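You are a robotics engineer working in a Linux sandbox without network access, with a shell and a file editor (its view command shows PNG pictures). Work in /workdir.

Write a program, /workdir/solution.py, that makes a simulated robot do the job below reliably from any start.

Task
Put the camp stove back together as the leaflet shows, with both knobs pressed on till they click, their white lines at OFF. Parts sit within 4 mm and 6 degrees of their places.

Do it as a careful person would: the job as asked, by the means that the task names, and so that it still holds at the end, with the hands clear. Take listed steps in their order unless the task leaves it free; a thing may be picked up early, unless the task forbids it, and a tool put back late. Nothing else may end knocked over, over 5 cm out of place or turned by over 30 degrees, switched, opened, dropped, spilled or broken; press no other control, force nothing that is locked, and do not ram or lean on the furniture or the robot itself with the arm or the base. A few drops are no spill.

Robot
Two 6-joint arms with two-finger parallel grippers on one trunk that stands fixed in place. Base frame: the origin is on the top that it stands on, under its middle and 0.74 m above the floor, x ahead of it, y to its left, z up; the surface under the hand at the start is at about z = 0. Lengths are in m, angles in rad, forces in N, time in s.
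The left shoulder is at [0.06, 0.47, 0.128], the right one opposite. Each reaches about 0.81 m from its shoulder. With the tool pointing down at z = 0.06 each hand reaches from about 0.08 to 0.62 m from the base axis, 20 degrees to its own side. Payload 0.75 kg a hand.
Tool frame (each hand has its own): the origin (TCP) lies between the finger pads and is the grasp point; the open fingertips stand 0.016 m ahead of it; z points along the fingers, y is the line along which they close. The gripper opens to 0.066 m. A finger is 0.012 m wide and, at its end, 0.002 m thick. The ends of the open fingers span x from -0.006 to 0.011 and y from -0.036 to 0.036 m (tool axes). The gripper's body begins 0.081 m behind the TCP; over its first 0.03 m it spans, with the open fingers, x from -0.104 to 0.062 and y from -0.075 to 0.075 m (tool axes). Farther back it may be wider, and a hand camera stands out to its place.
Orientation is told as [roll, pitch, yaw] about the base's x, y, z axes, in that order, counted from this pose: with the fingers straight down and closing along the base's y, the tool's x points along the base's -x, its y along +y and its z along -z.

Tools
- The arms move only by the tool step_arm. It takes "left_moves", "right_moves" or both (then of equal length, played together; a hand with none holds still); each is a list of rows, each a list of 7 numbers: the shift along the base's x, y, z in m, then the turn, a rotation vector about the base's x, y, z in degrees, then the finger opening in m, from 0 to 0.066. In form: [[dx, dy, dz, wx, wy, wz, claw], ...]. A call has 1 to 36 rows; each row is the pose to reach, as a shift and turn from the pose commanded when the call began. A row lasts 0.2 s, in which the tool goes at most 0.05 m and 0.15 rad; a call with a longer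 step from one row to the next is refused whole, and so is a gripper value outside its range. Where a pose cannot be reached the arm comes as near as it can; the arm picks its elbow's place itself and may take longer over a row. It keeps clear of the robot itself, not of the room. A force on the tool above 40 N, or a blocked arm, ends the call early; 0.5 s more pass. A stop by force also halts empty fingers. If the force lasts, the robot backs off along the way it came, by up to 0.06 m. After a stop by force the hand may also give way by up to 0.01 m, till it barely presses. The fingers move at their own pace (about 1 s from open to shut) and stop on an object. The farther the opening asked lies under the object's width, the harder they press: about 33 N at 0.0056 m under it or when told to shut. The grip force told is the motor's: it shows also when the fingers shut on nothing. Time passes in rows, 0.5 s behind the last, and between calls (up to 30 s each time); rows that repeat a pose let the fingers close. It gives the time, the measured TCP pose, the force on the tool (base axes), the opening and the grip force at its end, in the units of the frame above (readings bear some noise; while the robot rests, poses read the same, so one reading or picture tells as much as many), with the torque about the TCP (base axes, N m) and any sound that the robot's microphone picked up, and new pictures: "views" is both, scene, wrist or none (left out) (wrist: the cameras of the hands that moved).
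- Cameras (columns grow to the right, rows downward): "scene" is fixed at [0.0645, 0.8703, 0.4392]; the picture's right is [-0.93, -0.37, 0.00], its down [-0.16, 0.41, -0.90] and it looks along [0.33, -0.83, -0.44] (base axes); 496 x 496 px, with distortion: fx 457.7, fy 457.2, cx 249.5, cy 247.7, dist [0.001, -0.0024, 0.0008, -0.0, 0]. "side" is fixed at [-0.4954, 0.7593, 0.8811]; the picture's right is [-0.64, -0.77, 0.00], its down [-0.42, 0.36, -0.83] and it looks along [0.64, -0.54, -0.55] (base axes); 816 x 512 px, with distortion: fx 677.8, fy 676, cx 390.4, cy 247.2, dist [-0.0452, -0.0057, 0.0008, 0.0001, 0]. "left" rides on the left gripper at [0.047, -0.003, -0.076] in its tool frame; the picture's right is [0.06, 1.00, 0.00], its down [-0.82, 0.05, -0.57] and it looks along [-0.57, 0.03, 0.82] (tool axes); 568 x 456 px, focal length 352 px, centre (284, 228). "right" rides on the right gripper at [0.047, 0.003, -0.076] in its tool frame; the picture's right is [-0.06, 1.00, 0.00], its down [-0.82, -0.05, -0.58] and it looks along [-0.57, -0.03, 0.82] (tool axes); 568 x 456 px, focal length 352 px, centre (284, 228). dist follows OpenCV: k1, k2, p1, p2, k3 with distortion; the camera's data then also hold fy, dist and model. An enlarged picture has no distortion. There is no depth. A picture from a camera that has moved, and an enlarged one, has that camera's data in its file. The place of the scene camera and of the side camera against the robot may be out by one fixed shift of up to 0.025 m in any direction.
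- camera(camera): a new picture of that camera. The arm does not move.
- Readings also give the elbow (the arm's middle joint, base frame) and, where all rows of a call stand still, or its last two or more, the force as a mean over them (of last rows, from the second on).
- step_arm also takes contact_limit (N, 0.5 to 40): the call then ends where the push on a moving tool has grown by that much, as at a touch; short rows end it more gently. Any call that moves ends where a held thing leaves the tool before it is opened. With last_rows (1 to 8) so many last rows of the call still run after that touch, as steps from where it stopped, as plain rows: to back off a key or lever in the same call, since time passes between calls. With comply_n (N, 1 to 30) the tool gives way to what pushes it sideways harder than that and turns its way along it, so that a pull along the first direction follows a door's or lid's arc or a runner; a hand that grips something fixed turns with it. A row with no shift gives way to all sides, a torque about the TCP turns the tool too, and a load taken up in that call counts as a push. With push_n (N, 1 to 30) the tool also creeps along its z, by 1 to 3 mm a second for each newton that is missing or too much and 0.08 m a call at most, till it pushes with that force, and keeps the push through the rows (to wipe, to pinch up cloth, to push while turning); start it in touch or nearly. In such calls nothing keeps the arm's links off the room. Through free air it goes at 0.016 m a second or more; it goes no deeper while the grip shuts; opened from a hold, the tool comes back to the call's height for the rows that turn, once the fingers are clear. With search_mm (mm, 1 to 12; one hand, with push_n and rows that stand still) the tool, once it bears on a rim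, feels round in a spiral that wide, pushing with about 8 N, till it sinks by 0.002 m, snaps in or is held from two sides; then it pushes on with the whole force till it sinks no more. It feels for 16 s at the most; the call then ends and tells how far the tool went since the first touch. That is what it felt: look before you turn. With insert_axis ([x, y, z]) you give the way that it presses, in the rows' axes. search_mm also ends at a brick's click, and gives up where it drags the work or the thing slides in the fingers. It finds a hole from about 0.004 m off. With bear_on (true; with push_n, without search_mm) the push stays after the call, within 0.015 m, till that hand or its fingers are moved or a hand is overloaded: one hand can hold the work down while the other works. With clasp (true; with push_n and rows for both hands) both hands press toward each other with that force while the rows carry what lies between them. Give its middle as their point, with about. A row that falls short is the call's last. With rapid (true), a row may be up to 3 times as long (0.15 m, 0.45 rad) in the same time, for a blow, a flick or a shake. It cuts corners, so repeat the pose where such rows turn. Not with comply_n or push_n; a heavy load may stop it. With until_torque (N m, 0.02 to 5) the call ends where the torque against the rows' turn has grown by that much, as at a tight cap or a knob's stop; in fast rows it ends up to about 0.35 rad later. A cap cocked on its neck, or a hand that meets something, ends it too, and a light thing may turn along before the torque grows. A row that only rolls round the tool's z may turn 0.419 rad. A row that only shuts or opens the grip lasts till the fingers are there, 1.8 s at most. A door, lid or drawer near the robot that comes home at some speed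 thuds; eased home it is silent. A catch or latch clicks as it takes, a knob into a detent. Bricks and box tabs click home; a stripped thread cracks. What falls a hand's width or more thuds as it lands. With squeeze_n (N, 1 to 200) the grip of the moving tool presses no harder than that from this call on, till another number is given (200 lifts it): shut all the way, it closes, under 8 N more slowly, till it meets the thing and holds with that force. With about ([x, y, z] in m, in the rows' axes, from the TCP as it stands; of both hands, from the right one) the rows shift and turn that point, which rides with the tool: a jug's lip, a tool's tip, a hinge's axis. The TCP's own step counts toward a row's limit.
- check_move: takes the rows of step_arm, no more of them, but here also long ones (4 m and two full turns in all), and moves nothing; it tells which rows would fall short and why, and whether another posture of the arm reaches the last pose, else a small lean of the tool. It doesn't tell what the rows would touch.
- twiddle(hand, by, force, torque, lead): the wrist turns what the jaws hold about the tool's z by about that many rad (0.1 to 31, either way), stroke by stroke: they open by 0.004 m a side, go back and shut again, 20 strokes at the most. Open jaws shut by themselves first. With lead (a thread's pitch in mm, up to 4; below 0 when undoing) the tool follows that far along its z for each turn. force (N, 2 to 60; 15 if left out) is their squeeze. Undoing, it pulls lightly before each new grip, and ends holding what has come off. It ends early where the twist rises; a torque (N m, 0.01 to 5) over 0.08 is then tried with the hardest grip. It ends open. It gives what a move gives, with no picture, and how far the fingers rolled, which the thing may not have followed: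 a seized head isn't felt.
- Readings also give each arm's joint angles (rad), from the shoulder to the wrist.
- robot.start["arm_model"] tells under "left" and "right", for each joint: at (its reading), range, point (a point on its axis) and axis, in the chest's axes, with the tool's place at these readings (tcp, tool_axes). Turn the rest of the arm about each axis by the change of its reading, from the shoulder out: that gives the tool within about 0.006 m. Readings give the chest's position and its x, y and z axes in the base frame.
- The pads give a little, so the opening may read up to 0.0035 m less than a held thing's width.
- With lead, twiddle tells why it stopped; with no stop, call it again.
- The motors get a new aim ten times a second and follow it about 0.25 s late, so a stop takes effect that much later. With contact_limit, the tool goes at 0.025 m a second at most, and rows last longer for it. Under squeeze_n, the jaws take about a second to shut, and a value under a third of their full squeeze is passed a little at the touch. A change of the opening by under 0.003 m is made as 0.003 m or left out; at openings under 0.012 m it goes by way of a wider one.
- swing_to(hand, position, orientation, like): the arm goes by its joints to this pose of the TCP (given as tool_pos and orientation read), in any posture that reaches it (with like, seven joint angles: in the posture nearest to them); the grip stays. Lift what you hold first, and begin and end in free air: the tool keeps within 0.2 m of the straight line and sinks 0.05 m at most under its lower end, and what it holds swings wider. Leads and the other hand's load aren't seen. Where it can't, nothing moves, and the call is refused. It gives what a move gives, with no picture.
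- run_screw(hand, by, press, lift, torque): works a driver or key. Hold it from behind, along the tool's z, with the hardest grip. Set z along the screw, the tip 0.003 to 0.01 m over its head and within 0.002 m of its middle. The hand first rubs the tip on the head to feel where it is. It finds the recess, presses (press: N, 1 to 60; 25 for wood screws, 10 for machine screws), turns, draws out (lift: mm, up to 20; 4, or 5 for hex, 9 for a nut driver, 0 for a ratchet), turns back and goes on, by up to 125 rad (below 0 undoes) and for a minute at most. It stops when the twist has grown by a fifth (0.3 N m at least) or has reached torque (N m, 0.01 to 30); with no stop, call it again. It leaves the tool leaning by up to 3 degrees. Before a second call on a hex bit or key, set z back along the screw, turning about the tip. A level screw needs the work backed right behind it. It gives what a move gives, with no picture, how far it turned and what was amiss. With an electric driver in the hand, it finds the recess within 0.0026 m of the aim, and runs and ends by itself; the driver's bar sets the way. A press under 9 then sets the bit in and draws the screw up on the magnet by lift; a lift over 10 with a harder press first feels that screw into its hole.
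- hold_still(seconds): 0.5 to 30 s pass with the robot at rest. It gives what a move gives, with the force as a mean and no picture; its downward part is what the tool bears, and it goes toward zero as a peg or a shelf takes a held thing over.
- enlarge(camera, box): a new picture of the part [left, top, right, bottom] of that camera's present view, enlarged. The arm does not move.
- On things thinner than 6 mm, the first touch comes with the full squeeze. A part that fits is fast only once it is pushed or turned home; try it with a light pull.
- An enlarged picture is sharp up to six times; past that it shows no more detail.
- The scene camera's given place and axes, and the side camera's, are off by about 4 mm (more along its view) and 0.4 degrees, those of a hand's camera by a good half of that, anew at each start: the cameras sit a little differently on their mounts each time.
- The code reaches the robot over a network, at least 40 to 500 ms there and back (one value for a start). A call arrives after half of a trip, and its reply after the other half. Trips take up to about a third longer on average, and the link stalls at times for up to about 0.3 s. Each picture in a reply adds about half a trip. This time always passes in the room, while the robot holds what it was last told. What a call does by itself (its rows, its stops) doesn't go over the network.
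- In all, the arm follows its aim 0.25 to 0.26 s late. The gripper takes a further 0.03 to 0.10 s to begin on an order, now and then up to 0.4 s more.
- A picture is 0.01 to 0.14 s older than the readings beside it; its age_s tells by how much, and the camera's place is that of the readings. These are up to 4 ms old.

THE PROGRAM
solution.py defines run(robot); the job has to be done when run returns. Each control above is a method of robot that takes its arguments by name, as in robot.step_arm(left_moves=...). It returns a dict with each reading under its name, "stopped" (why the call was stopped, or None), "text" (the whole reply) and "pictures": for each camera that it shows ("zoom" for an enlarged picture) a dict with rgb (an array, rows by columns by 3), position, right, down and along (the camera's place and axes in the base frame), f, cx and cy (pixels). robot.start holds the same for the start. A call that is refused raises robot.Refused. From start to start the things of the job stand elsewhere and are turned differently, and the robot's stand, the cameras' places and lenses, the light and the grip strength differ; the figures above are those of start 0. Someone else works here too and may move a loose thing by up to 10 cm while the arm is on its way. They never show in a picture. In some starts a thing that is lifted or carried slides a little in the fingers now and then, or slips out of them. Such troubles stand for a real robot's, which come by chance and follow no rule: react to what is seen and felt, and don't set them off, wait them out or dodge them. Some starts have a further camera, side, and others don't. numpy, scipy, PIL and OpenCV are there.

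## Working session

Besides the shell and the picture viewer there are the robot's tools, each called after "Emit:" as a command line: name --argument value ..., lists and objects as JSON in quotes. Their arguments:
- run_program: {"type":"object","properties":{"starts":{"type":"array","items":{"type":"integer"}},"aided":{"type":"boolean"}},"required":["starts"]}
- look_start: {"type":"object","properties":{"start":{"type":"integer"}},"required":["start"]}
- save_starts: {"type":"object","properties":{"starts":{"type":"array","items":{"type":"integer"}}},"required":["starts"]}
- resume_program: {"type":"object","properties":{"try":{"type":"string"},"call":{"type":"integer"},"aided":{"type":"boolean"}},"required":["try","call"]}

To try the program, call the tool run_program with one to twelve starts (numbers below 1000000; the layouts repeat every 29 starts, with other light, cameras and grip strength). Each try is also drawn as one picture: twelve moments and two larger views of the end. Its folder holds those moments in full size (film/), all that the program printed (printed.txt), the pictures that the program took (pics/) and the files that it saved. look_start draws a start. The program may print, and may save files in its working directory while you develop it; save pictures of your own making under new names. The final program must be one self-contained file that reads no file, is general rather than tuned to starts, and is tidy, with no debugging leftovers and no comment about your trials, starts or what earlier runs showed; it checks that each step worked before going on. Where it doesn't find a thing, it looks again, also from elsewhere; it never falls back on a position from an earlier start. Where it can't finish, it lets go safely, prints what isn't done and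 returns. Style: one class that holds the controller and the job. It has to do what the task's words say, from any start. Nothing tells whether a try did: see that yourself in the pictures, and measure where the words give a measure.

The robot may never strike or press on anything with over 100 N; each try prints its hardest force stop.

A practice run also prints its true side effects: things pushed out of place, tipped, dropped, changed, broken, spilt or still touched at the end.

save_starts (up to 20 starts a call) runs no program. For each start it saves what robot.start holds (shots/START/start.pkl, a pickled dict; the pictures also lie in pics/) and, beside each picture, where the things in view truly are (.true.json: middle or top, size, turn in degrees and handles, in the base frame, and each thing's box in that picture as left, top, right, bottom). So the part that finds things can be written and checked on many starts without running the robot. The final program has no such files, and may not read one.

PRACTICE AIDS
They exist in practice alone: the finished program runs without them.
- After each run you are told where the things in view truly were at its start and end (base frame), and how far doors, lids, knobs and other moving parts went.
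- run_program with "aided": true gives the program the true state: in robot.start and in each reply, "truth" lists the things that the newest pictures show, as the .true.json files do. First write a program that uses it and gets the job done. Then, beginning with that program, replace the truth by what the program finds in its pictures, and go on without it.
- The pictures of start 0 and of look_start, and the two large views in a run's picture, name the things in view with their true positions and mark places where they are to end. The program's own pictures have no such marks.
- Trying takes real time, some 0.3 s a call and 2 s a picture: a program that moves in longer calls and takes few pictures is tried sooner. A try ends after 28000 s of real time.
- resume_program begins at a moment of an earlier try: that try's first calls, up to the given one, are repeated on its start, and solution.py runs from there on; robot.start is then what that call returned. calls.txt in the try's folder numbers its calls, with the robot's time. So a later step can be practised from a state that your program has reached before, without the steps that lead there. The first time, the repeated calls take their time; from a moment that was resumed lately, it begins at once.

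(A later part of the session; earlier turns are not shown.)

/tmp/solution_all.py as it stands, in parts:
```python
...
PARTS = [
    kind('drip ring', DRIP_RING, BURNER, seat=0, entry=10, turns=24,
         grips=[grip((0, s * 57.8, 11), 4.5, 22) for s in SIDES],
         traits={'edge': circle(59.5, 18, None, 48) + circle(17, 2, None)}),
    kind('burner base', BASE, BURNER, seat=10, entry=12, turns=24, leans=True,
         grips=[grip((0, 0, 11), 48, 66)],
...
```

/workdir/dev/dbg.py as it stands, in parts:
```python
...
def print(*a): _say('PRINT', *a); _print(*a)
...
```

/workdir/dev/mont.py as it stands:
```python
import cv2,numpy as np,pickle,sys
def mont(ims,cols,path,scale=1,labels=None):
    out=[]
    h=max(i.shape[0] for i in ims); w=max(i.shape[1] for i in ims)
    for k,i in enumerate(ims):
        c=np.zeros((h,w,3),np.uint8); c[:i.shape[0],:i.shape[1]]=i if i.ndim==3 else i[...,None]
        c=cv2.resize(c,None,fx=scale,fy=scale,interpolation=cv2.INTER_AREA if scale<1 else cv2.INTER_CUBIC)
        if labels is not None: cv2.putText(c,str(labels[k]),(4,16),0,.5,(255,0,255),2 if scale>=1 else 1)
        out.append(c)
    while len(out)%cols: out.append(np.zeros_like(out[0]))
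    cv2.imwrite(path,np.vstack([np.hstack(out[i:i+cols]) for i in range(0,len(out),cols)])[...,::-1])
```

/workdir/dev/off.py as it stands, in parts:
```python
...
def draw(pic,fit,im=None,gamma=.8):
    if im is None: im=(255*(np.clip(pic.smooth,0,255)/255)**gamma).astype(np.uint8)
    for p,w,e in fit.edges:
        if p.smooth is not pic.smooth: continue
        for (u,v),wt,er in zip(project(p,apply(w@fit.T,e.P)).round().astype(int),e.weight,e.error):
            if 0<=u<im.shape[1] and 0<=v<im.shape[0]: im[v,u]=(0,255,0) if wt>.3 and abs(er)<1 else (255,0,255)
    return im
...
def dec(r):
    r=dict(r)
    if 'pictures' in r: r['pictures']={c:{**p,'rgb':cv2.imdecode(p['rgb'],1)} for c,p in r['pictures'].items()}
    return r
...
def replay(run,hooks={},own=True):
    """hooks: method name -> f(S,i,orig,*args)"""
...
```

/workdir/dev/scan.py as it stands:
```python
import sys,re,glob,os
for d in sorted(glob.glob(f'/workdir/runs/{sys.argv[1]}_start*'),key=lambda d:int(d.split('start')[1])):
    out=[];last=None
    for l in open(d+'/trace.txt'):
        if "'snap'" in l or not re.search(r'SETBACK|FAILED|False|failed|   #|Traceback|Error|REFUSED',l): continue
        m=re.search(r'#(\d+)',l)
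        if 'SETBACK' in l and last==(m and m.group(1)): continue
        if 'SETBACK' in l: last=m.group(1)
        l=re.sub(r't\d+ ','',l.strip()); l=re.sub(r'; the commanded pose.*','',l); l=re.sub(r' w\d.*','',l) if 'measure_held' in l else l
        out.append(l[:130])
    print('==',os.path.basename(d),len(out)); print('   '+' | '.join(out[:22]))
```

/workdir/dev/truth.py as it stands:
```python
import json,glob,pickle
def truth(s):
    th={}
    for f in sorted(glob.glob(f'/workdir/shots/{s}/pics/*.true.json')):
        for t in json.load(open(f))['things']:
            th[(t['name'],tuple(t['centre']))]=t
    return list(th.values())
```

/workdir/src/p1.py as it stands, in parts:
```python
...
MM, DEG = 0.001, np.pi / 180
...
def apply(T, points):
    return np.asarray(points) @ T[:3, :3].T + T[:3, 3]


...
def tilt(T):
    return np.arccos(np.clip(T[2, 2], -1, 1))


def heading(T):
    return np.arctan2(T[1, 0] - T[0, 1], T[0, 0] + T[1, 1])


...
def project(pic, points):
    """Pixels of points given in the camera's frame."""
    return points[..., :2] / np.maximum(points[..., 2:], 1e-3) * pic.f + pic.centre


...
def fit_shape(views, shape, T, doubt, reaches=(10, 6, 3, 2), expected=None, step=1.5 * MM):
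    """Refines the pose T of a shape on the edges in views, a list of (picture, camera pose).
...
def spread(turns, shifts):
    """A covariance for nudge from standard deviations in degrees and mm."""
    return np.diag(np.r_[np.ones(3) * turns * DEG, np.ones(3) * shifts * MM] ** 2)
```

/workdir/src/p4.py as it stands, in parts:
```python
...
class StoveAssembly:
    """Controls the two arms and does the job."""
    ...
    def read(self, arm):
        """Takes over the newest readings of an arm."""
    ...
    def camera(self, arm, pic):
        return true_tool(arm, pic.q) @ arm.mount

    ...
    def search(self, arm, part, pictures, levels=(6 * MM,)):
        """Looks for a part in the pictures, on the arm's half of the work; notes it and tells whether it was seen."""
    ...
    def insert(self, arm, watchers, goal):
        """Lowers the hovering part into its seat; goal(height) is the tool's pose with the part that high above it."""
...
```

View /workdir/start0/pics/000_side.png

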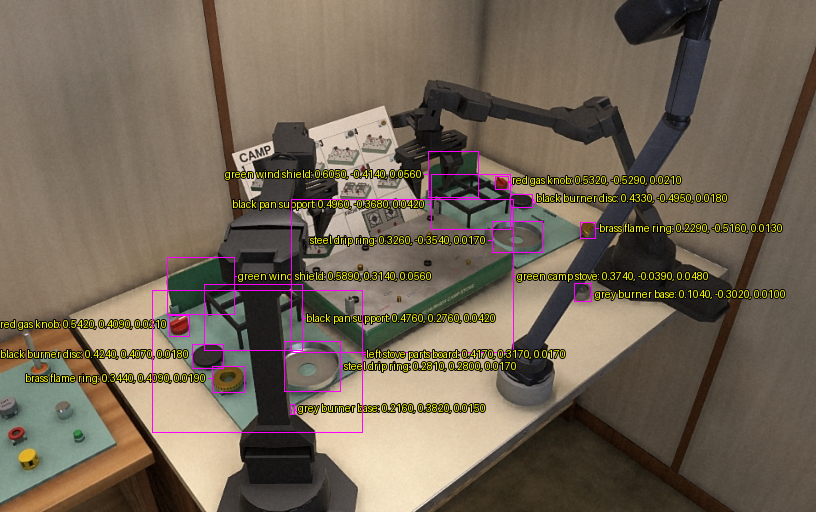

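```bash
cd /workdir && python dev/scan.py 021 && ls runs/021_start44 runs/021_start44/film && cat dev/mp.py dev/fits.py dev/tr.py dev/calls.py
```

```text
== 021_start34 195
   #194 step_arm stopped in row 3 (left hand): the force on the tool passed its limit at 62 N (the readings are from after the stop) | #194 pick SETBACK stopped in row 3 (left hand): the force on the tool passed its limit at 62 N (the readings are from after the st | #218 insert FAILED | #297 search left pan support False | #297 refit SETBACK it is not where it was | #303 search left pan support False | #305 search left pan support False | #307 search left pan support False | #309 search left pan support False | #311 search left pan support False | #313 search left pan support False | #315 search left pan support False | #317 search left pan support False | #319 search left pan support False | #321 search left pan support False | #323 search left pan support False | #325 search left pan support False | #327 search left pan support False | #329 search left pan support False | #329 locate SETBACK it is nowhere to be seen | #330 let_go SETBACK a pose is out of reach | #331 let_go SETBACK a pose is out of reach
== 021_start37 148
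   #37 measure_held False seen+ m0.27 | #44 refit SETBACK it is not where it was | #272 insert FAILED | #294 search right pan support False | #294 refit SETBACK it is not where it was | #300 search right pan support False | #302 search right pan support False | #304 search right pan support False | #306 search right pan support False | #308 search right pan support False | #310 search right pan support False | #312 search right pan support False | #314 search right pan support False | #316 search right pan support False | #317 step_arm stopped in row 4 (right hand): the force on the tool passed its limit at 40 N (the readings are from after the stop) | #317 locate SETBACK stopped in row 4 (right hand): the force on the tool passed its limit at 40 N (the readings are from after the | #318 let_go SETBACK a pose is out of reach | #319 let_go SETBACK a pose is out of reach | #322 search right pan support False | #324 search right pan support False | #326 search right pan support False | #328 search right pan support False
== 021_start38 54
   #37 insert FAILED | #87 refit SETBACK it is not where it was | #189 refit SETBACK it is not where it was | #247 search right burner disc False | #247 refit SETBACK it is not where it was | #316 refit SETBACK it is not where it was | #372 step_arm stopped in row 8 (left hand): it sank and bears again, or is held from two sides | #372 insert FAILED | #395 search right knob False | #395 refit SETBACK it is not where it was | #403 search right knob False | #403 refit SETBACK it is not where it was | #409 search right knob False | #411 search right knob False | #413 search right knob False | #415 search right knob False | #417 search right knob False | #419 search right knob False | #421 search right knob False | #423 search right knob False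 | #425 search right knob False | #427 search right knob False
== 021_start42 12
   #35 insert FAILED | #52 insert FAILED | #63 insert FAILED | #117 step_arm None {'left hand out of reach, approached as far as the arm can': "row 1 (row 1: the arm would meet the robot's body | #117 approach SETBACK left hand out of reach, approached as far as the arm can | #125 refit SETBACK it is not where it was | #204 step_arm stopped in row 3 (left hand): the held thing left the tool | #204 pick SETBACK it slipped out of the fingers | #225 insert FAILED | #299 search right burner disc False | #299 refit SETBACK it is not where it was | #362 insert FAILED
== 021_start44 68
   #29 insert FAILED | #49 refit SETBACK it is not where it was | #114 insert FAILED | #207 step_arm stopped in row 9 (right hand): the held thing left the tool | #207 place SETBACK it slipped out of the fingers | #213 search right flame ring False | #215 search right flame ring False | #227 step_arm stopped in row 6 (right hand): the held thing left the tool | #227 place SETBACK it slipped out of the fingers | #259 insert FAILED | #302 insert FAILED | #354 search right burner disc False | #354 refit SETBACK it is not where it was | #383 insert FAILED | #400 insert FAILED | #408 insert FAILED | #417 insert FAILED | #418 place SETBACK it would not go into its seat | #452 insert FAILED | #467 insert FAILED | #481 insert FAILED | #492 insert FAILED
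== 021_start47 1
   #18 refit SETBACK it is not where it was
== 021_start48 5
   #39 measure_held False seen- m0.30 | #39 insert FAILED | #62 refit SETBACK it is not where it was | #273 insert FAILED | #277 insert FAILED
== 021_start50 12
   #43 insert FAILED | #60 measure_held False seen- m0.23 | #67 refit SETBACK it is not where it was | #96 insert FAILED | #156 step_arm stopped in row 3 (right hand): the held thing left the tool | #156 pick SETBACK it slipped out of the fingers | #164 search right burner base False | #164 refit SETBACK it is not where it was | #170 search right burner base False | #172 search right burner base False | #174 search right burner base False | #176 search right burner base False
== 021_start51 68
   #339 search right knob False | #339 refit SETBACK it is not where it was | #345 search right knob False | #349 search right knob False | #349 refit SETBACK it is not where it was | #355 search right knob False | #357 search right knob False | #359 search right knob False | #361 search right knob False | #363 search right knob False | #365 search right knob False | #367 search right knob False | #369 search right knob False | #371 search right knob False | #373 search right knob False | #375 search right knob False | #377 search right knob False | #379 search right knob False | #381 search right knob False | #381 locate SETBACK it is nowhere to be seen | #382 let_go SETBACK a pose is out of reach | #383 let_go SETBACK a pose is out of reach
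== 021_start52 1
   #148 insert FAILED
== 021_start53 0
   
== 021_start57 5
   #166 search right flame ring False | #166 refit SETBACK it is not where it was | #172 search right flame ring False | #362 search right knob False | #362 refit SETBACK it is not where it was
runs/021_start44:
calls.txt
film
film.png
log.pkl
pics
printed.txt
solution.py
trace.txt

runs/021_start44/film:
00_0s.png
01_53s.png
02_100s.png
03_141s.png
04_219s.png
05_338s.png
06_512s.png
07_666s.png
08_820s.png
09_958s.png
10_1182s.png
11_1401s.png
"""mp.py SCALE run:call[:cam] ... -> /tmp/a.png"""
import sys,pickle,cv2,numpy as np
sys.path.insert(0,'/workdir/dev')
from mont import mont
scale=float(sys.argv[1]); ims=[];lab=[];C={}
for a in sys.argv[2:]:
    run,calls=a.split(':')
    L=C.setdefault(run,None) or pickle.load(open(f'/workdir/runs/{run}/log.pkl','rb')); C[run]=L
    for i in calls.split(','):
        for c,p in L[int(i)][2].get('pictures',{}).items():
            ims.append((255*(cv2.imdecode(p['rgb'],1)/255)**.8).astype(np.uint8)); lab.append(f'{run[9:]} {i} {c}')
mont(ims,min(len(ims),int(1750/(568*scale))),'/tmp/a.png',scale,lab)
"""fits.py RUN CALL [CALL...]: overlays of the last fits made on the pictures of those calls"""
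exec(open('/workdir/dev/off.py').read())
run=sys.argv[1]; want=[int(a) for a in sys.argv[2:] if a.isdigit()]; scale=float(os.environ.get('SC',1.0)); own='new' not in sys.argv
text=open(f'/workdir/runs/{run}/solution.py').read().split('# ======== development only')[0] if own else src
G={}; exec(compile(text,run,'exec'),G); G['print']=lambda *a,**k:None
R=Replay(load(run)); R.L=R.L[:max(want)+1]; F={}
fs=G['fit_shape']
def spy(views,shape,*a,**k):
    f=fs(views,shape,*a,**k)
    if R.i in want:
        name='stove' if shape is G['STOVE'] else 'part'
        if (R.i,name) not in F or name=='stove' or G['merit'](f)>G['merit'](F[R.i,name][-1]) or len(a)>2 and a[2]==(3,2): F.setdefault((R.i,name),[]).append(f)
    return f
G['fit_shape']=spy
S=G['StoveAssembly'](R)
try: S.run()
except StopIteration: pass
ims=[];lab=[]
for i in want:
    for c,p in dec(R.L[i][2]).get('pictures',{}).items():
        sm=cv2.GaussianBlur(p['rgb'].astype(np.float32),(0,0),.7); im=(255*(p['rgb']/255)**.75).astype(np.uint8); l=f'{i} {c}'
        for name in ('stove','part'):
            for f in F.get((i,name),[])[::-1]:
                P=[q for q,_,_ in f.edges if np.array_equal(q.smooth,sm)]
                if P: draw(P[0],f,im); l+=' %s %.2f'%(name,G['merit'](f)); break
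        ims.append(im); lab.append(l)
mont(ims,min(len(ims),int(1750/(568*scale))),'/tmp/a.png',scale,lab)
print([a.state[PLACE]*1000 for a in S.arms])
pickle.dump((S.arms[0].state,S.arms[1].state),open('/tmp/st.pkl','wb'))
import sys,re
run,A,B=sys.argv[1],int(sys.argv[2]),int(sys.argv[3])
for l in open(f'/workdir/runs/{run}/trace.txt'):
    m=re.search(r'#(\d+)',l)
    if m and A<=int(m.group(1))<=B: print(l.rstrip().replace('it sank and bears again, or is held from two sides; the commanded pose is now the measured one','sank')[:190])
"""calls.py RUN A B: commanded and measured motion per call"""
import sys,pickle,numpy as np
np.set_printoptions(suppress=True,linewidth=220,precision=1)
L=pickle.load(open(f'/workdir/runs/{sys.argv[1]}/log.pkl','rb'))
for i in range(int(sys.argv[2]),min(int(sys.argv[3])+1,len(L))):
    n,k,r=L[i]
    for h in('left','right'):
        if h+'_moves' in k and 'refused' not in r:
            m=np.array(k[h+'_moves']); p=np.array(r[h+'_tool_pos'])*1000; p0=np.array(next(x[2] for x in L[i-1::-1] if 'refused' not in x[2])[h+'_tool_pos'])*1000
            print(i,h[0],'n%d'%len(m),'cmd',m[-1,:3]*1000,m[-1,3:6],'o%.0f'%(m[-1,6]*1000),'moved',p-p0,'at',p,'F',np.array(r[h+'_contact_force']),'w%.1f'%(r[h+'_gripper_width']*1000),{a:b for a,b in k.items() if 'moves' not in a and b!='none'} or '',r.get('heard',''))
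```

```bash
cd /workdir && ls -d runs/0{15,16,17,18,19,20,21}_* | tr '\n' ' ' && python - <<'E'
import glob,re
for d in sorted(glob.glob('/workdir/runs/01[5-9]_start*')+glob.glob('/workdir/runs/02*_start*')):
    try: L=open(d+'/trace.txt').read().splitlines()
    except: continue
    o=[];cur=''
    for i,l in enumerate(L):
        m=re.search(r'plan (left|right) ([a-z ]+) w',l)
        if m: cur=m.group(1)[0]+' '+m.group(2)
        if 'left the tool' in l and 'step_arm' in l: o.append(cur+' '+re.search(r'#\d+',l).group(0)+' '+re.search(r'row \d+',l).group(0)+' '+L[i+1].split()[1])
    if o: print(d[14:],o)
E
```

```text
runs/015_start20 runs/016_start0 runs/016_start2 runs/016_start4 runs/016_start7 runs/017_start0 runs/017_start11 runs/017_start12 runs/017_start2 runs/017_start20 runs/017_start28 runs/017_start6 runs/017_start7 runs/018_start2 runs/019_start0 runs/019_start20 runs/020_start2 runs/020_start28 runs/020_start32 runs/020_start37 runs/020_start39 runs/020_start43 runs/020_start45 runs/020_start46 runs/021_start34 runs/021_start37 runs/021_start38 runs/021_start42 runs/021_start44 runs/021_start47 runs/021_start48 runs/021_start50 runs/021_start51 runs/021_start52 runs/021_start53 runs/021_start57 016_start7 ['l burner disc #267 row 19 place']
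017_start11 ['l pan support #246 row 9 place']
017_start28 ['r pan support #271 row 3 pick']
020_start39 ['r wind shield #435 row 4 pick']
020_start46 ['l drip ring #26 row 3 pick', 'r burner base #130 row 1 place']
021_start42 ['l flame ring #204 row 3 pick']
021_start44 ['r flame ring #207 row 9 place', 'r flame ring #227 row 6 place', 'r burner disc #590 row 3 pick']
021_start50 ['r burner base #156 row 3 pick']
```

```bash
cd /workdir && python dev/tr.py 021_start34 186 197; python dev/tr.py 021_start37 42 58; python dev/mp.py 1.0 021_start34:191,193 021_start37:44,48,50 | head; python dev/calls.py 021_start34 188 195
```

```text
#189 placed rot[ 0.2  0.  -1.1] pos[-0.6 -0.9 -0.9] 0.69
#190 t289 install DONE right flame ring
#190 t289 plan left burner disc w57 lean -0 pick -2 place -45
#192 t292 refit m0.52 [441.9 416.2   9. ] tilt 0 head -6
#192 t292 plan left burner disc w57 lean -0 pick -51 place -45
   #194 step_arm stopped in row 3 (left hand): the force on the tool passed its limit at 62 N (the readings are from after the stop); the commanded pose is now the measured one {'stopped in 
#194 pick SETBACK stopped in row 3 (left hand): the force on the tool passed its limit at 62 N (the readings are from after the stop); the commanded pose is now the measured one
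#42 t58 install DONE left drip ring
#42 t58 plan right drip ring w4 lean -0 pick 21 place 45
#44 t61 search right drip ring [ 312.6 -313.7    6.4] tilt 0 head -0
#44 refit SETBACK it is not where it was
#44 pick SETBACK it is not where it was
#48 t65 plan right drip ring w4 lean -0 pick 45 place 60
#50 t68 refit m0.79 [ 312.6 -313.6    7.2] tilt 0 head 2
#50 t68 plan right drip ring w4 lean -0 pick 17 place 45
#53 t72 refit m0.72 [ 312.6 -313.5    6.6] tilt 0 head 1
#57 t75 approach short -0.5 aside 0.4
188 r n2 cmd [-1.1 -0.9 39.9] [ 0.  -0.   0.2] o66 moved [ 0.6  0.8 41.4] at [ 403.8 -128.6  183.9] F [-0.9 -0.5 -4.5] w66.0  
189 r n1 cmd [-0. -0.  0.] [ 0.  0. -0.] o66 moved [0.2 0.  0.5] at [ 404.  -128.6  184.4] F [ 0.1 -0.3 -4.1] w66.0 {'views': 'wrist'} 
190 r n7 cmd [ -34.2 -213.2   11.6] [ -0.2  -1.1 -23.4] o66 moved [ -32.9 -211.6   25.8] at [ 371.1 -340.2  210.2] F [7.6 3.1 2.6] w66.0  
191 l n5 cmd [  72.8   68.2 -139.4] [-3.6  0.9 19.9] o66 moved [  71.6   69.1 -131.1] at [440.6 415.2  84.6] F [ 0.9 -0.2  3.5] w66.0  
192 l n1 cmd [0. 0. 0.] [ 0. -0.  0.] o66 moved [ 0.   0.2 -0.7] at [440.6 415.4  83.9] F [ 0.1 -1.3  3. ] w66.0 {'views': 'wrist'} 
193 l n8 cmd [11.8 -4.9  7.2] [  4.9   1.2 -50.1] o66 moved [ 9.4 -3.7  3.2] at [450.  411.7  87.1] F [-8.2  0.9 -0.5] w66.0  
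194 l n3 cmd [ -6.3   0.5 -41. ] [ 0.9 -0.5  1.3] o66 moved [-1.  -0.4 -3.7] at [449.  411.3  83.4] F [-8.1  0.3 -1.9] w66.0  
195 l n1 cmd [0. 0. 0.] [-0.  0. -0.] o66 moved [0.  0.2 0.4] at [449.  411.5  83.8] F [-7.2  1.4 -0.7] w66.0  
```

```bash
cd /workdir && python dev/mp.py 1.0 021_start34:192 021_start37:44,50; python dev/calls.py 021_start37 58 62; python - <<'E'
import sys; sys.path.insert(0,'/workdir/dev')
from truth import truth
for s in (34,37):
    for t in truth(s%29): print(s,t['name'],t['centre'],t.get('turn'))
E
```

```text
58 r n1 cmd [ 0. -0. -0.] [-0.  0.  0.] o0 moved [ 0.3 -0.1 -0.3] at [ 331.2 -362.    31.7] F [-1.1  1.7  7. ] w3.2  
59 r n3 cmd [ 7.  5. 51.] [ 2.  -2.5  0.2] o0 moved [ 1.5  2.3 36.1] at [ 332.7 -359.7   67.8] F [ 1.   0.3 -8.2] w3.2  
60 r n12 cmd [106.6 234.   54.3] [-0.6  1.9 31.9] o0 moved [111.8 233.9  63.2] at [ 444.5 -125.8  131. ] F [-7.9 -6.4 -2. ] w3.2  
61 r n1 cmd [0. 0. 0.] [-0. -0.  0.] o0 moved [ 0.   0.1 -0.1] at [ 444.5 -125.7  130.9] F [-5.9 -3.9 -0.5] w3.2 {'views': 'wrist'} 
62 r n1 cmd [ -1.3   1.7 -10.7] [ 0.3 -2.  -0.6] o0 moved [  0.1   3.1 -18.5] at [ 444.6 -122.6  112.4] F [7.8 6.4 2.3] w3.2  
34 steel drip ring [0.339, 0.263, 0.017] None
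34 grey burner base [0.257, 0.397, 0.018] None
34 brass flame ring [0.367, 0.413, 0.019] None
34 black burner disc [0.447, 0.415, 0.018] None
34 black pan support [0.505, 0.286, 0.042] None
34 green wind shield [0.616, 0.329, 0.056] None
34 steel drip ring [0.329, -0.359, 0.017] None
34 grey burner base [0.242, -0.477, 0.015] None
34 brass flame ring [0.366, -0.493, 0.019] None
34 black burner disc [0.446, -0.492, 0.018] None
34 black pan support [0.499, -0.361, 0.042] None
34 green wind shield [0.612, -0.399, 0.056] None
34 red gas knob [0.554, 0.437, 0.021] None
34 red gas knob [0.518, -0.537, 0.018] None
34 green camp stove [0.374, -0.039, 0.048] None
34 left stove parts board [0.444, 0.324, 0.017] None
37 steel drip ring [0.287, 0.349, 0.017] None
37 grey burner base [0.226, 0.492, 0.018] None
37 brass flame ring [0.337, 0.474, 0.019] None
37 black burner disc [0.417, 0.48, 0.018] None
37 black pan support [0.482, 0.354, 0.042] None
37 green wind shield [0.591, 0.403, 0.056] None
37 steel drip ring [0.314, -0.309, 0.017] None
37 grey burner base [0.171, -0.262, 0.01] None
37 brass flame ring [0.239, -0.483, 0.014] None
37 black burner disc [0.429, -0.444, 0.018] None
37 black pan support [0.484, -0.314, 0.042] None
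37 green wind shield [0.596, -0.354, 0.056] None
37 red gas knob [0.497, 0.486, 0.021] None
37 red gas knob [0.549, -0.467, 0.021] None
37 green camp stove [0.374, 0.011, 0.048] None
37 left stove parts board [0.419, 0.39, 0.017] None
```

View /tmp/a.png

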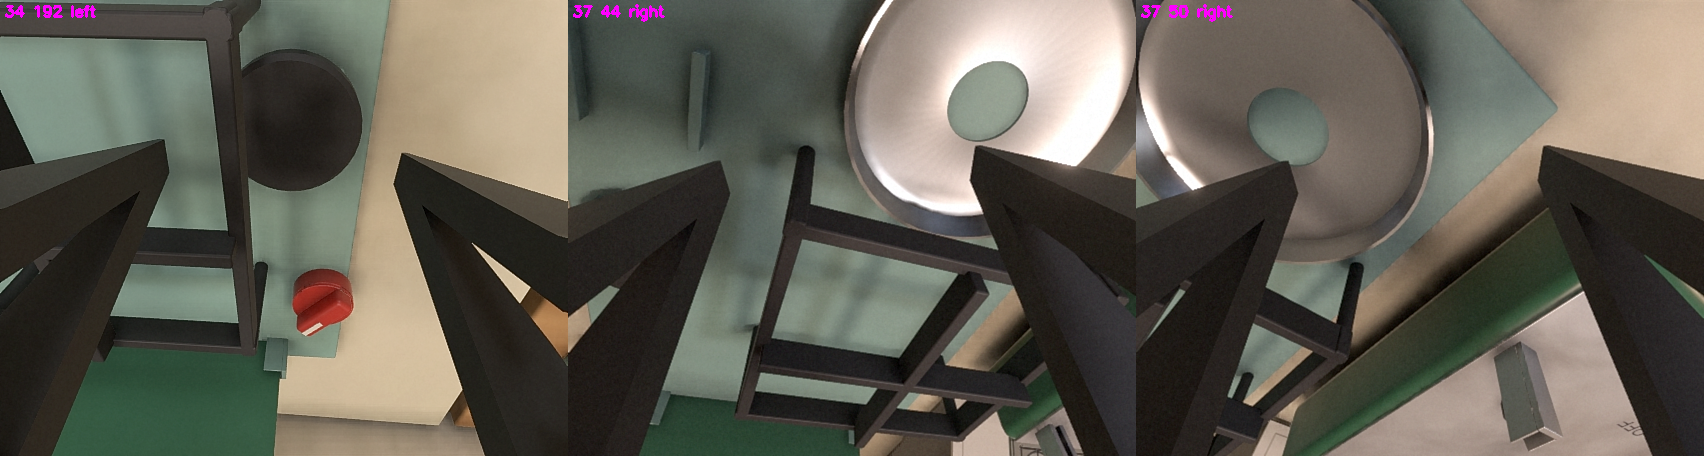

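```bash
cd /workdir && python dev/tr.py 021_start51 336 350; grep -n "search right knob" runs/021_start51/trace.txt | grep -v False; python dev/tr.py 021_start38 392 404;  grep -n "search right knob" runs/021_start38/trace.txt | grep -v False; python dev/tr.py 021_start44 205 232; python dev/mp.py 1.0 021_start51:339,349 021_start38:395 021_start44:217,219,221; python - <<'E'
import sys; sys.path.insert(0,'/workdir/dev')
from truth import truth
for s in (51,38):
    for t in truth(s%29):
        if 'knob' in t['name']: print(s,t)
E
```

```text
#336 placed rot[ 0.4  0.7 -0.4] pos[ 0.6  0.4 -1.1] 0.77
#337 t413 install DONE left knob
#337 t413 plan right knob w11 lean 10 pick -45 place 0
#339 t418 search right knob False
#339 refit SETBACK it is not where it was
#339 pick SETBACK it is not where it was
#345 t425 search right knob False
#347 t428 search right knob [ 538.4 -545.2    8.5] tilt 24 head -48
#347 t428 plan right knob w11 lean -0 pick -48 place 0
#349 t432 search right knob False
#349 refit SETBACK it is not where it was
#349 pick SETBACK it is not where it was
14:#16 t25 search right knob [ 542.3 -545.     4.8] tilt 35 head -45
153:#347 t428 search right knob [ 538.4 -545.2    8.5] tilt 24 head -48
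176:#388 t490 search right knob [ 539.3 -543.8    7.7] tilt 24 head -50
182:#398 t504 search right knob [ 537.1 -544.6    9. ] tilt 23 head -47
205:#439 t566 search right knob [ 537.4 -542.2    7.3] tilt 12 head 28
210:#447 t576 search right knob [ 537.8 -542.5   14.7] tilt 13 head 29
232:#486 t634 search right knob [ 538.4 -542.2   14.7] tilt 14 head 32
234:#488 t637 search right knob [ 537.7 -540.     5.7] tilt 19 head 83
#392 placed rot[-0.2  0.8  0.5] pos[-0.2  0.3 -0.1] 0.86
#393 t537 install DONE left knob
#393 t537 plan right knob w11 lean -0 pick -96 place 0
#395 t543 search right knob False
#395 refit SETBACK it is not where it was
#395 pick SETBACK it is not where it was
#401 t553 search right knob [ 558.2 -545.    14.1] tilt 8 head -169
#401 t553 plan right knob w11 lean -0 pick 11 place 180
#403 t557 search right knob False
#403 refit SETBACK it is not where it was
#403 pick SETBACK it is not where it was
15:#16 t27 search right knob [ 565.3 -548.6    6. ] tilt 27 head -96
183:#401 t553 search right knob [ 558.2 -545.    14.1] tilt 8 head -169
205:#440 t613 search right knob [ 558.1 -545.4   13.4] tilt 8 head -175
210:#448 t624 search right knob [ 557.5 -545.    14.4] tilt 8 head -177
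232:#487 t683 search right knob [ 557.7 -544.5   14.1] tilt 9 head -171
238:#497 t697 search right knob [ 558.  -544.5    8.9] tilt 15 head 168
   #207 step_arm stopped in row 9 (right hand): the held thing left the tool; the commanded pose is now the measured one {'stopped in row 9 (right hand)': 'the held thing left the tool; the 
#207 place SETBACK it slipped out of the fingers
#213 t287 search right flame ring False
#215 t290 search right flame ring False
#217 t294 search right flame ring [ 369.  -452.4    2.1] tilt 8 head 10
#217 t294 plan right flame ring w54 lean -0 pick -5 place 45
#219 t298 refit m0.57 [ 368.5 -450.8    0.7] tilt 0 head 12
#219 t298 plan right flame ring w54 lean -0 pick -3 place 45
#221 t301 refit m0.45 [ 368.6 -450.7    1.2] tilt 1 head 14
#224 t304 approach short -0.6 aside 0.6
   #227 step_arm stopped in row 6 (right hand): the held thing left the tool; the commanded pose is now the measured one {'stopped in row 6 (right hand)': 'the held thing left the tool; the 
#227 place SETBACK it slipped out of the fingers
51 {'name': 'red gas knob', 'centre': [0.516, 0.422, 0.021], 'size': [0.036, 0.036, 0.025], 'yaw': -88.0, 'tilt': 0, 'foot_top_z': [0.008, 0.033], 'box': [183, 360, 204, 380]}
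51 {'name': 'red gas knob', 'centre': [0.538, -0.528, 0.019], 'size': [0.036, 0.036, 0.025], 'yaw': -1.0, 'tilt': 25, 'foot_top_z': [-0.001, 0.039]}
38 {'name': 'red gas knob', 'centre': [0.518, 0.398, 0.021], 'size': [0.036, 0.036, 0.025], 'yaw': 38.0, 'tilt': 0, 'foot_top_z': [0.008, 0.033]}
38 {'name': 'red gas knob', 'centre': [0.567, -0.541, 0.018], 'size': [0.036, 0.036, 0.025], 'yaw': 53.0, 'tilt': 23, 'foot_top_z': [-0.003, 0.04], 'box': [622, 358, 645, 377]}
```

View /tmp/a.png

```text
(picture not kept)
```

```bash
cd /workdir && rm -rf src_v021 && cp -r src src_v021 && mkdir -p data && cat > dev/harvest.py <<'E'
"""harvest.py RUN...: per look, the arm's calibration and map -> data/RUN.pkl"""
exec(open('/workdir/dev/off.py').read())
import copy
for run in sys.argv[1:]:
    out=[]; tag=['']
    def snap(S,i,arm,what,**k):
        out.append(dict(i=i,arm=arm.name,what=what,q=arm.q.copy(),width=arm.width,state=arm.state.copy(),doubt=arm.doubt.copy(),mount=arm.mount.copy(),
            loose={n:it.T.copy() for n,it in arm.loose.items()},placed=[list(a.placed) for a in S.arms],**k))
    def refit(S,i,orig,arm,item,*a):
        T=item.T.copy(); ok=False
        snap(S,i+1,arm,'refit',part=item.part.name,before=T,older=[p.call for p in item.pictures])
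        e=out[-1]
        try: orig(); e['after']=item.T.copy()
        finally: e['q']=arm.q.copy()
    def picture(S,i,orig,arm,*a):
        p=orig(); p.call=i; snap(S,i,arm,'look'); return p
    def search(S,i,orig,arm,part,pics,*a):
        snap(S,i,arm,'search',part=part.name,calls=[p.call for p in pics],last=arm.last_seen,levels=a[0] if a else None); e=out[-1]
        r=orig(); e['after']=arm.loose[part.name].T.copy() if r else None; return r
    t=time.time(); lim=int(os.environ.get('LIM',520))
    _load=load
    load=lambda r:_load(r)[:lim]
    try: replay(run,dict(refit=refit,picture=picture,search=search))
    except Exception as e: print('err',repr(e))
    load=_load
    pickle.dump(out,open(f'/workdir/data/{run}.pkl','wb')); print(run,len(out),round(time.time()-t),flush=True)
E
(OMP_NUM_THREADS=1 timeout 570 python dev/harvest.py 021_start51 021_start38 021_start44 021_start57 021_start50 021_start42 > /tmp/h1.txt 2>&1 &  OMP_NUM_THREADS=1 timeout 570 python dev/harvest.py 021_start34 021_start37 021_start47 021_start48 021_start52 021_start53 > /tmp/h2.txt 2>&1; wait); cat /tmp/h1.txt /tmp/h2.txt
```

```text
replay ended at 520
021_start51 253 34
replay ended at 520
021_start38 227 33
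replay ended at 520
021_start44 168 29
021_start57 175 26
replay ended at 520
021_start50 178 27
replay ended at 520
021_start42 171 27
replay ended at 520
021_start34 307 70
replay ended at 520
021_start37 298 68
021_start47 157 20
021_start48 165 21
021_start52 164 20
021_start53 154 19
```

```bash
cd /workdir && (LIM=900 OMP_NUM_THREADS=1 timeout 570 python dev/harvest.py 020_start2 020_start28 020_start32 020_start37 021_start51 021_start44 019_start0 > /tmp/h1.txt 2>&1 &  LIM=900 OMP_NUM_THREADS=1 timeout 570 python dev/harvest.py 020_start39 020_start43 020_start45 020_start46 021_start38 021_start50 021_start42 019_start20 > /tmp/h2.txt 2>&1; wait); cat /tmp/h1.txt /tmp/h2.txt
cat > dev/ds.py <<'E'
exec(open('/workdir/dev/off.py').read())
PART={p.name:p for p in PARTS}
class Run:
    def __init__(s,run):
        s.run=run; s.L=load(run); s.E=pickle.load(open(f'/workdir/data/{run}.pkl','rb'))
        s.S=StoveAssembly(Rec(start=dec(s.L[0][2]))); s.arms={a.name:a for a in s.S.arms}
        s.looks={(e['i'],e['arm']):e for e in s.E if e['what']=='look'}
    def setup(s,e):
        a=s.arms[e['arm']]; a.state,a.doubt,a.mount,a.sightings=e['state'].copy(),e['doubt'].copy(),e['mount'],3
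        a.loose={n:Rec(part=PART[n],T=T.copy(),pictures=[]) for n,T in e['loose'].items()}; a.misled=[]; a.last_seen=e.get('last')
        for b,names in zip(s.S.arms,e['placed']): b.placed={n:PART[n] for n in names}
        return a
    def pic(s,a,i):
        s.S.reply=dec(s.L[i][2]); s.S.read(a); return s.S.picture(a)
    def view(s,e,i=None):
        a=s.setup(e); p=s.pic(a,e['i'] if i is None else i); return p,s.S.camera(a,p)
RUNS=sorted(os.path.basename(f)[:-4] for f in glob.glob('/workdir/data/0*.pkl'))
def P(T): return '%s t%.0f h%.0f'%(np.round(T[:3,3]*1000,1),tilt(T)/DEG,heading(T)/DEG)
def crop(pic,fit,T,cam,part,half=90,zoom=2):
    im=draw(pic,fit); u,v=project(pic,apply(inv(cam)@T,(0,0,part.height/2))).round().astype(int)
    im=np.pad(im,((half+300,half+300),(half+300,half+300),(0,0))); u,v=np.clip([u,v],-299,[567+299,455+299])+300
    return cv2.resize(im[v:v+2*half,u:u+2*half],None,fx=zoom,fy=zoom,interpolation=cv2.INTER_NEAREST)
E
python - <<'E'
exec(open('/workdir/dev/ds.py').read())
for run in RUNS:
    E=pickle.load(open(f'/workdir/data/{run}.pkl','rb'))
    print(run,[(e['i'],e['arm'][0],e['part']) for e in E if e['what']=='refit' and 'after' not in e])
E
```

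```text
020_start2 161 21
020_start28 172 32
020_start32 183 27
020_start37 225 35
021_start51 279 37
replay ended at 900
021_start44 248 44
err KeyError('left')
019_start0 2 0
020_start39 171 25
020_start43 159 22
020_start45 176 24
020_start46 178 28
021_start38 266 38
021_start50 182 29
021_start42 195 29
err KeyError('left')
019_start20 2 0
019_start0 []
019_start20 []
020_start2 [(193, 'l', 'burner disc')]
020_start28 [(445, 'r', 'wind shield')]
020_start32 [(73, 'l', 'burner base')]
020_start37 [(73, 'l', 'burner base'), (409, 'l', 'wind shield'), (419, 'l', 'wind shield'), (429, 'l', 'wind shield'), (439, 'l', 'wind shield'), (449, 'l', 'wind shield'), (459, 'l', 'wind shield'), (469, 'l', 'wind shield'), (479, 'l', 'wind shield'), (489, 'l', 'wind shield'), (499, 'l', 'wind shield'), (509, 'l', 'wind shield'), (519, 'l', 'wind shield')]
020_start39 [(18, 'l', 'drip ring'), (259, 'l', 'pan support')]
020_start43 [(18, 'l', 'drip ring')]
020_start45 [(93, 'l', 'burner base')]
020_start46 [(356, 'r', 'knob')]
021_start34 [(297, 'l', 'pan support')]
021_start37 [(44, 'r', 'drip ring'), (294, 'r', 'pan support'), (446, 'r', 'pan support')]
021_start38 [(87, 'l', 'burner base'), (189, 'r', 'flame ring'), (247, 'r', 'burner disc'), (316, 'r', 'pan support'), (395, 'r', 'knob'), (403, 'r', 'knob'), (442, 'r', 'knob'), (450, 'r', 'knob'), (489, 'r', 'knob'), (595, 'r', 'wind shield')]
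021_start42 [(125, 'l', 'burner base'), (299, 'r', 'burner disc')]
021_start44 [(49, 'r', 'drip ring'), (354, 'r', 'burner disc')]
021_start47 [(18, 'l', 'drip ring')]
021_start48 [(62, 'r', 'drip ring')]
021_start50 [(67, 'r', 'drip ring'), (164, 'r', 'burner base')]
021_start51 [(339, 'r', 'knob'), (349, 'r', 'knob'), (390, 'r', 'knob'), (400, 'r', 'knob'), (441, 'r', 'knob'), (449, 'r', 'knob'), (488, 'r', 'knob')]
021_start52 []
021_start53 []
021_start57 [(166, 'r', 'flame ring'), (362, 'r', 'knob')]
```

```bash
cd /workdir && rm data/019*; cat > dev/t/f1.py <<'E'
exec(open('/workdir/dev/ds.py').read())
ims=[];lab=[]
for run in RUNS:
    E=pickle.load(open(f'/workdir/data/{run}.pkl','rb'))
    bad=[e for e in E if e['what']=='refit' and 'after' not in e]
    if run=='020_start37': bad=bad[:2]
    if not bad: continue
    R=Run(run)
    for e in bad[:7]:
        pic,cam=R.view(e); part=PART[e['part']]
        f=fit_shape([(pic,cam)],part.shape,e['before'],spread(.01,.01),(2,))
        ims.append(draw(pic,f)); lab.append('%s %d %s'%(run[9:],e['i'],e['part']))
mont(ims,7,'/tmp/a.png',.44,lab); print(len(ims))
E
python dev/t/f1.py
```

```text
38
```

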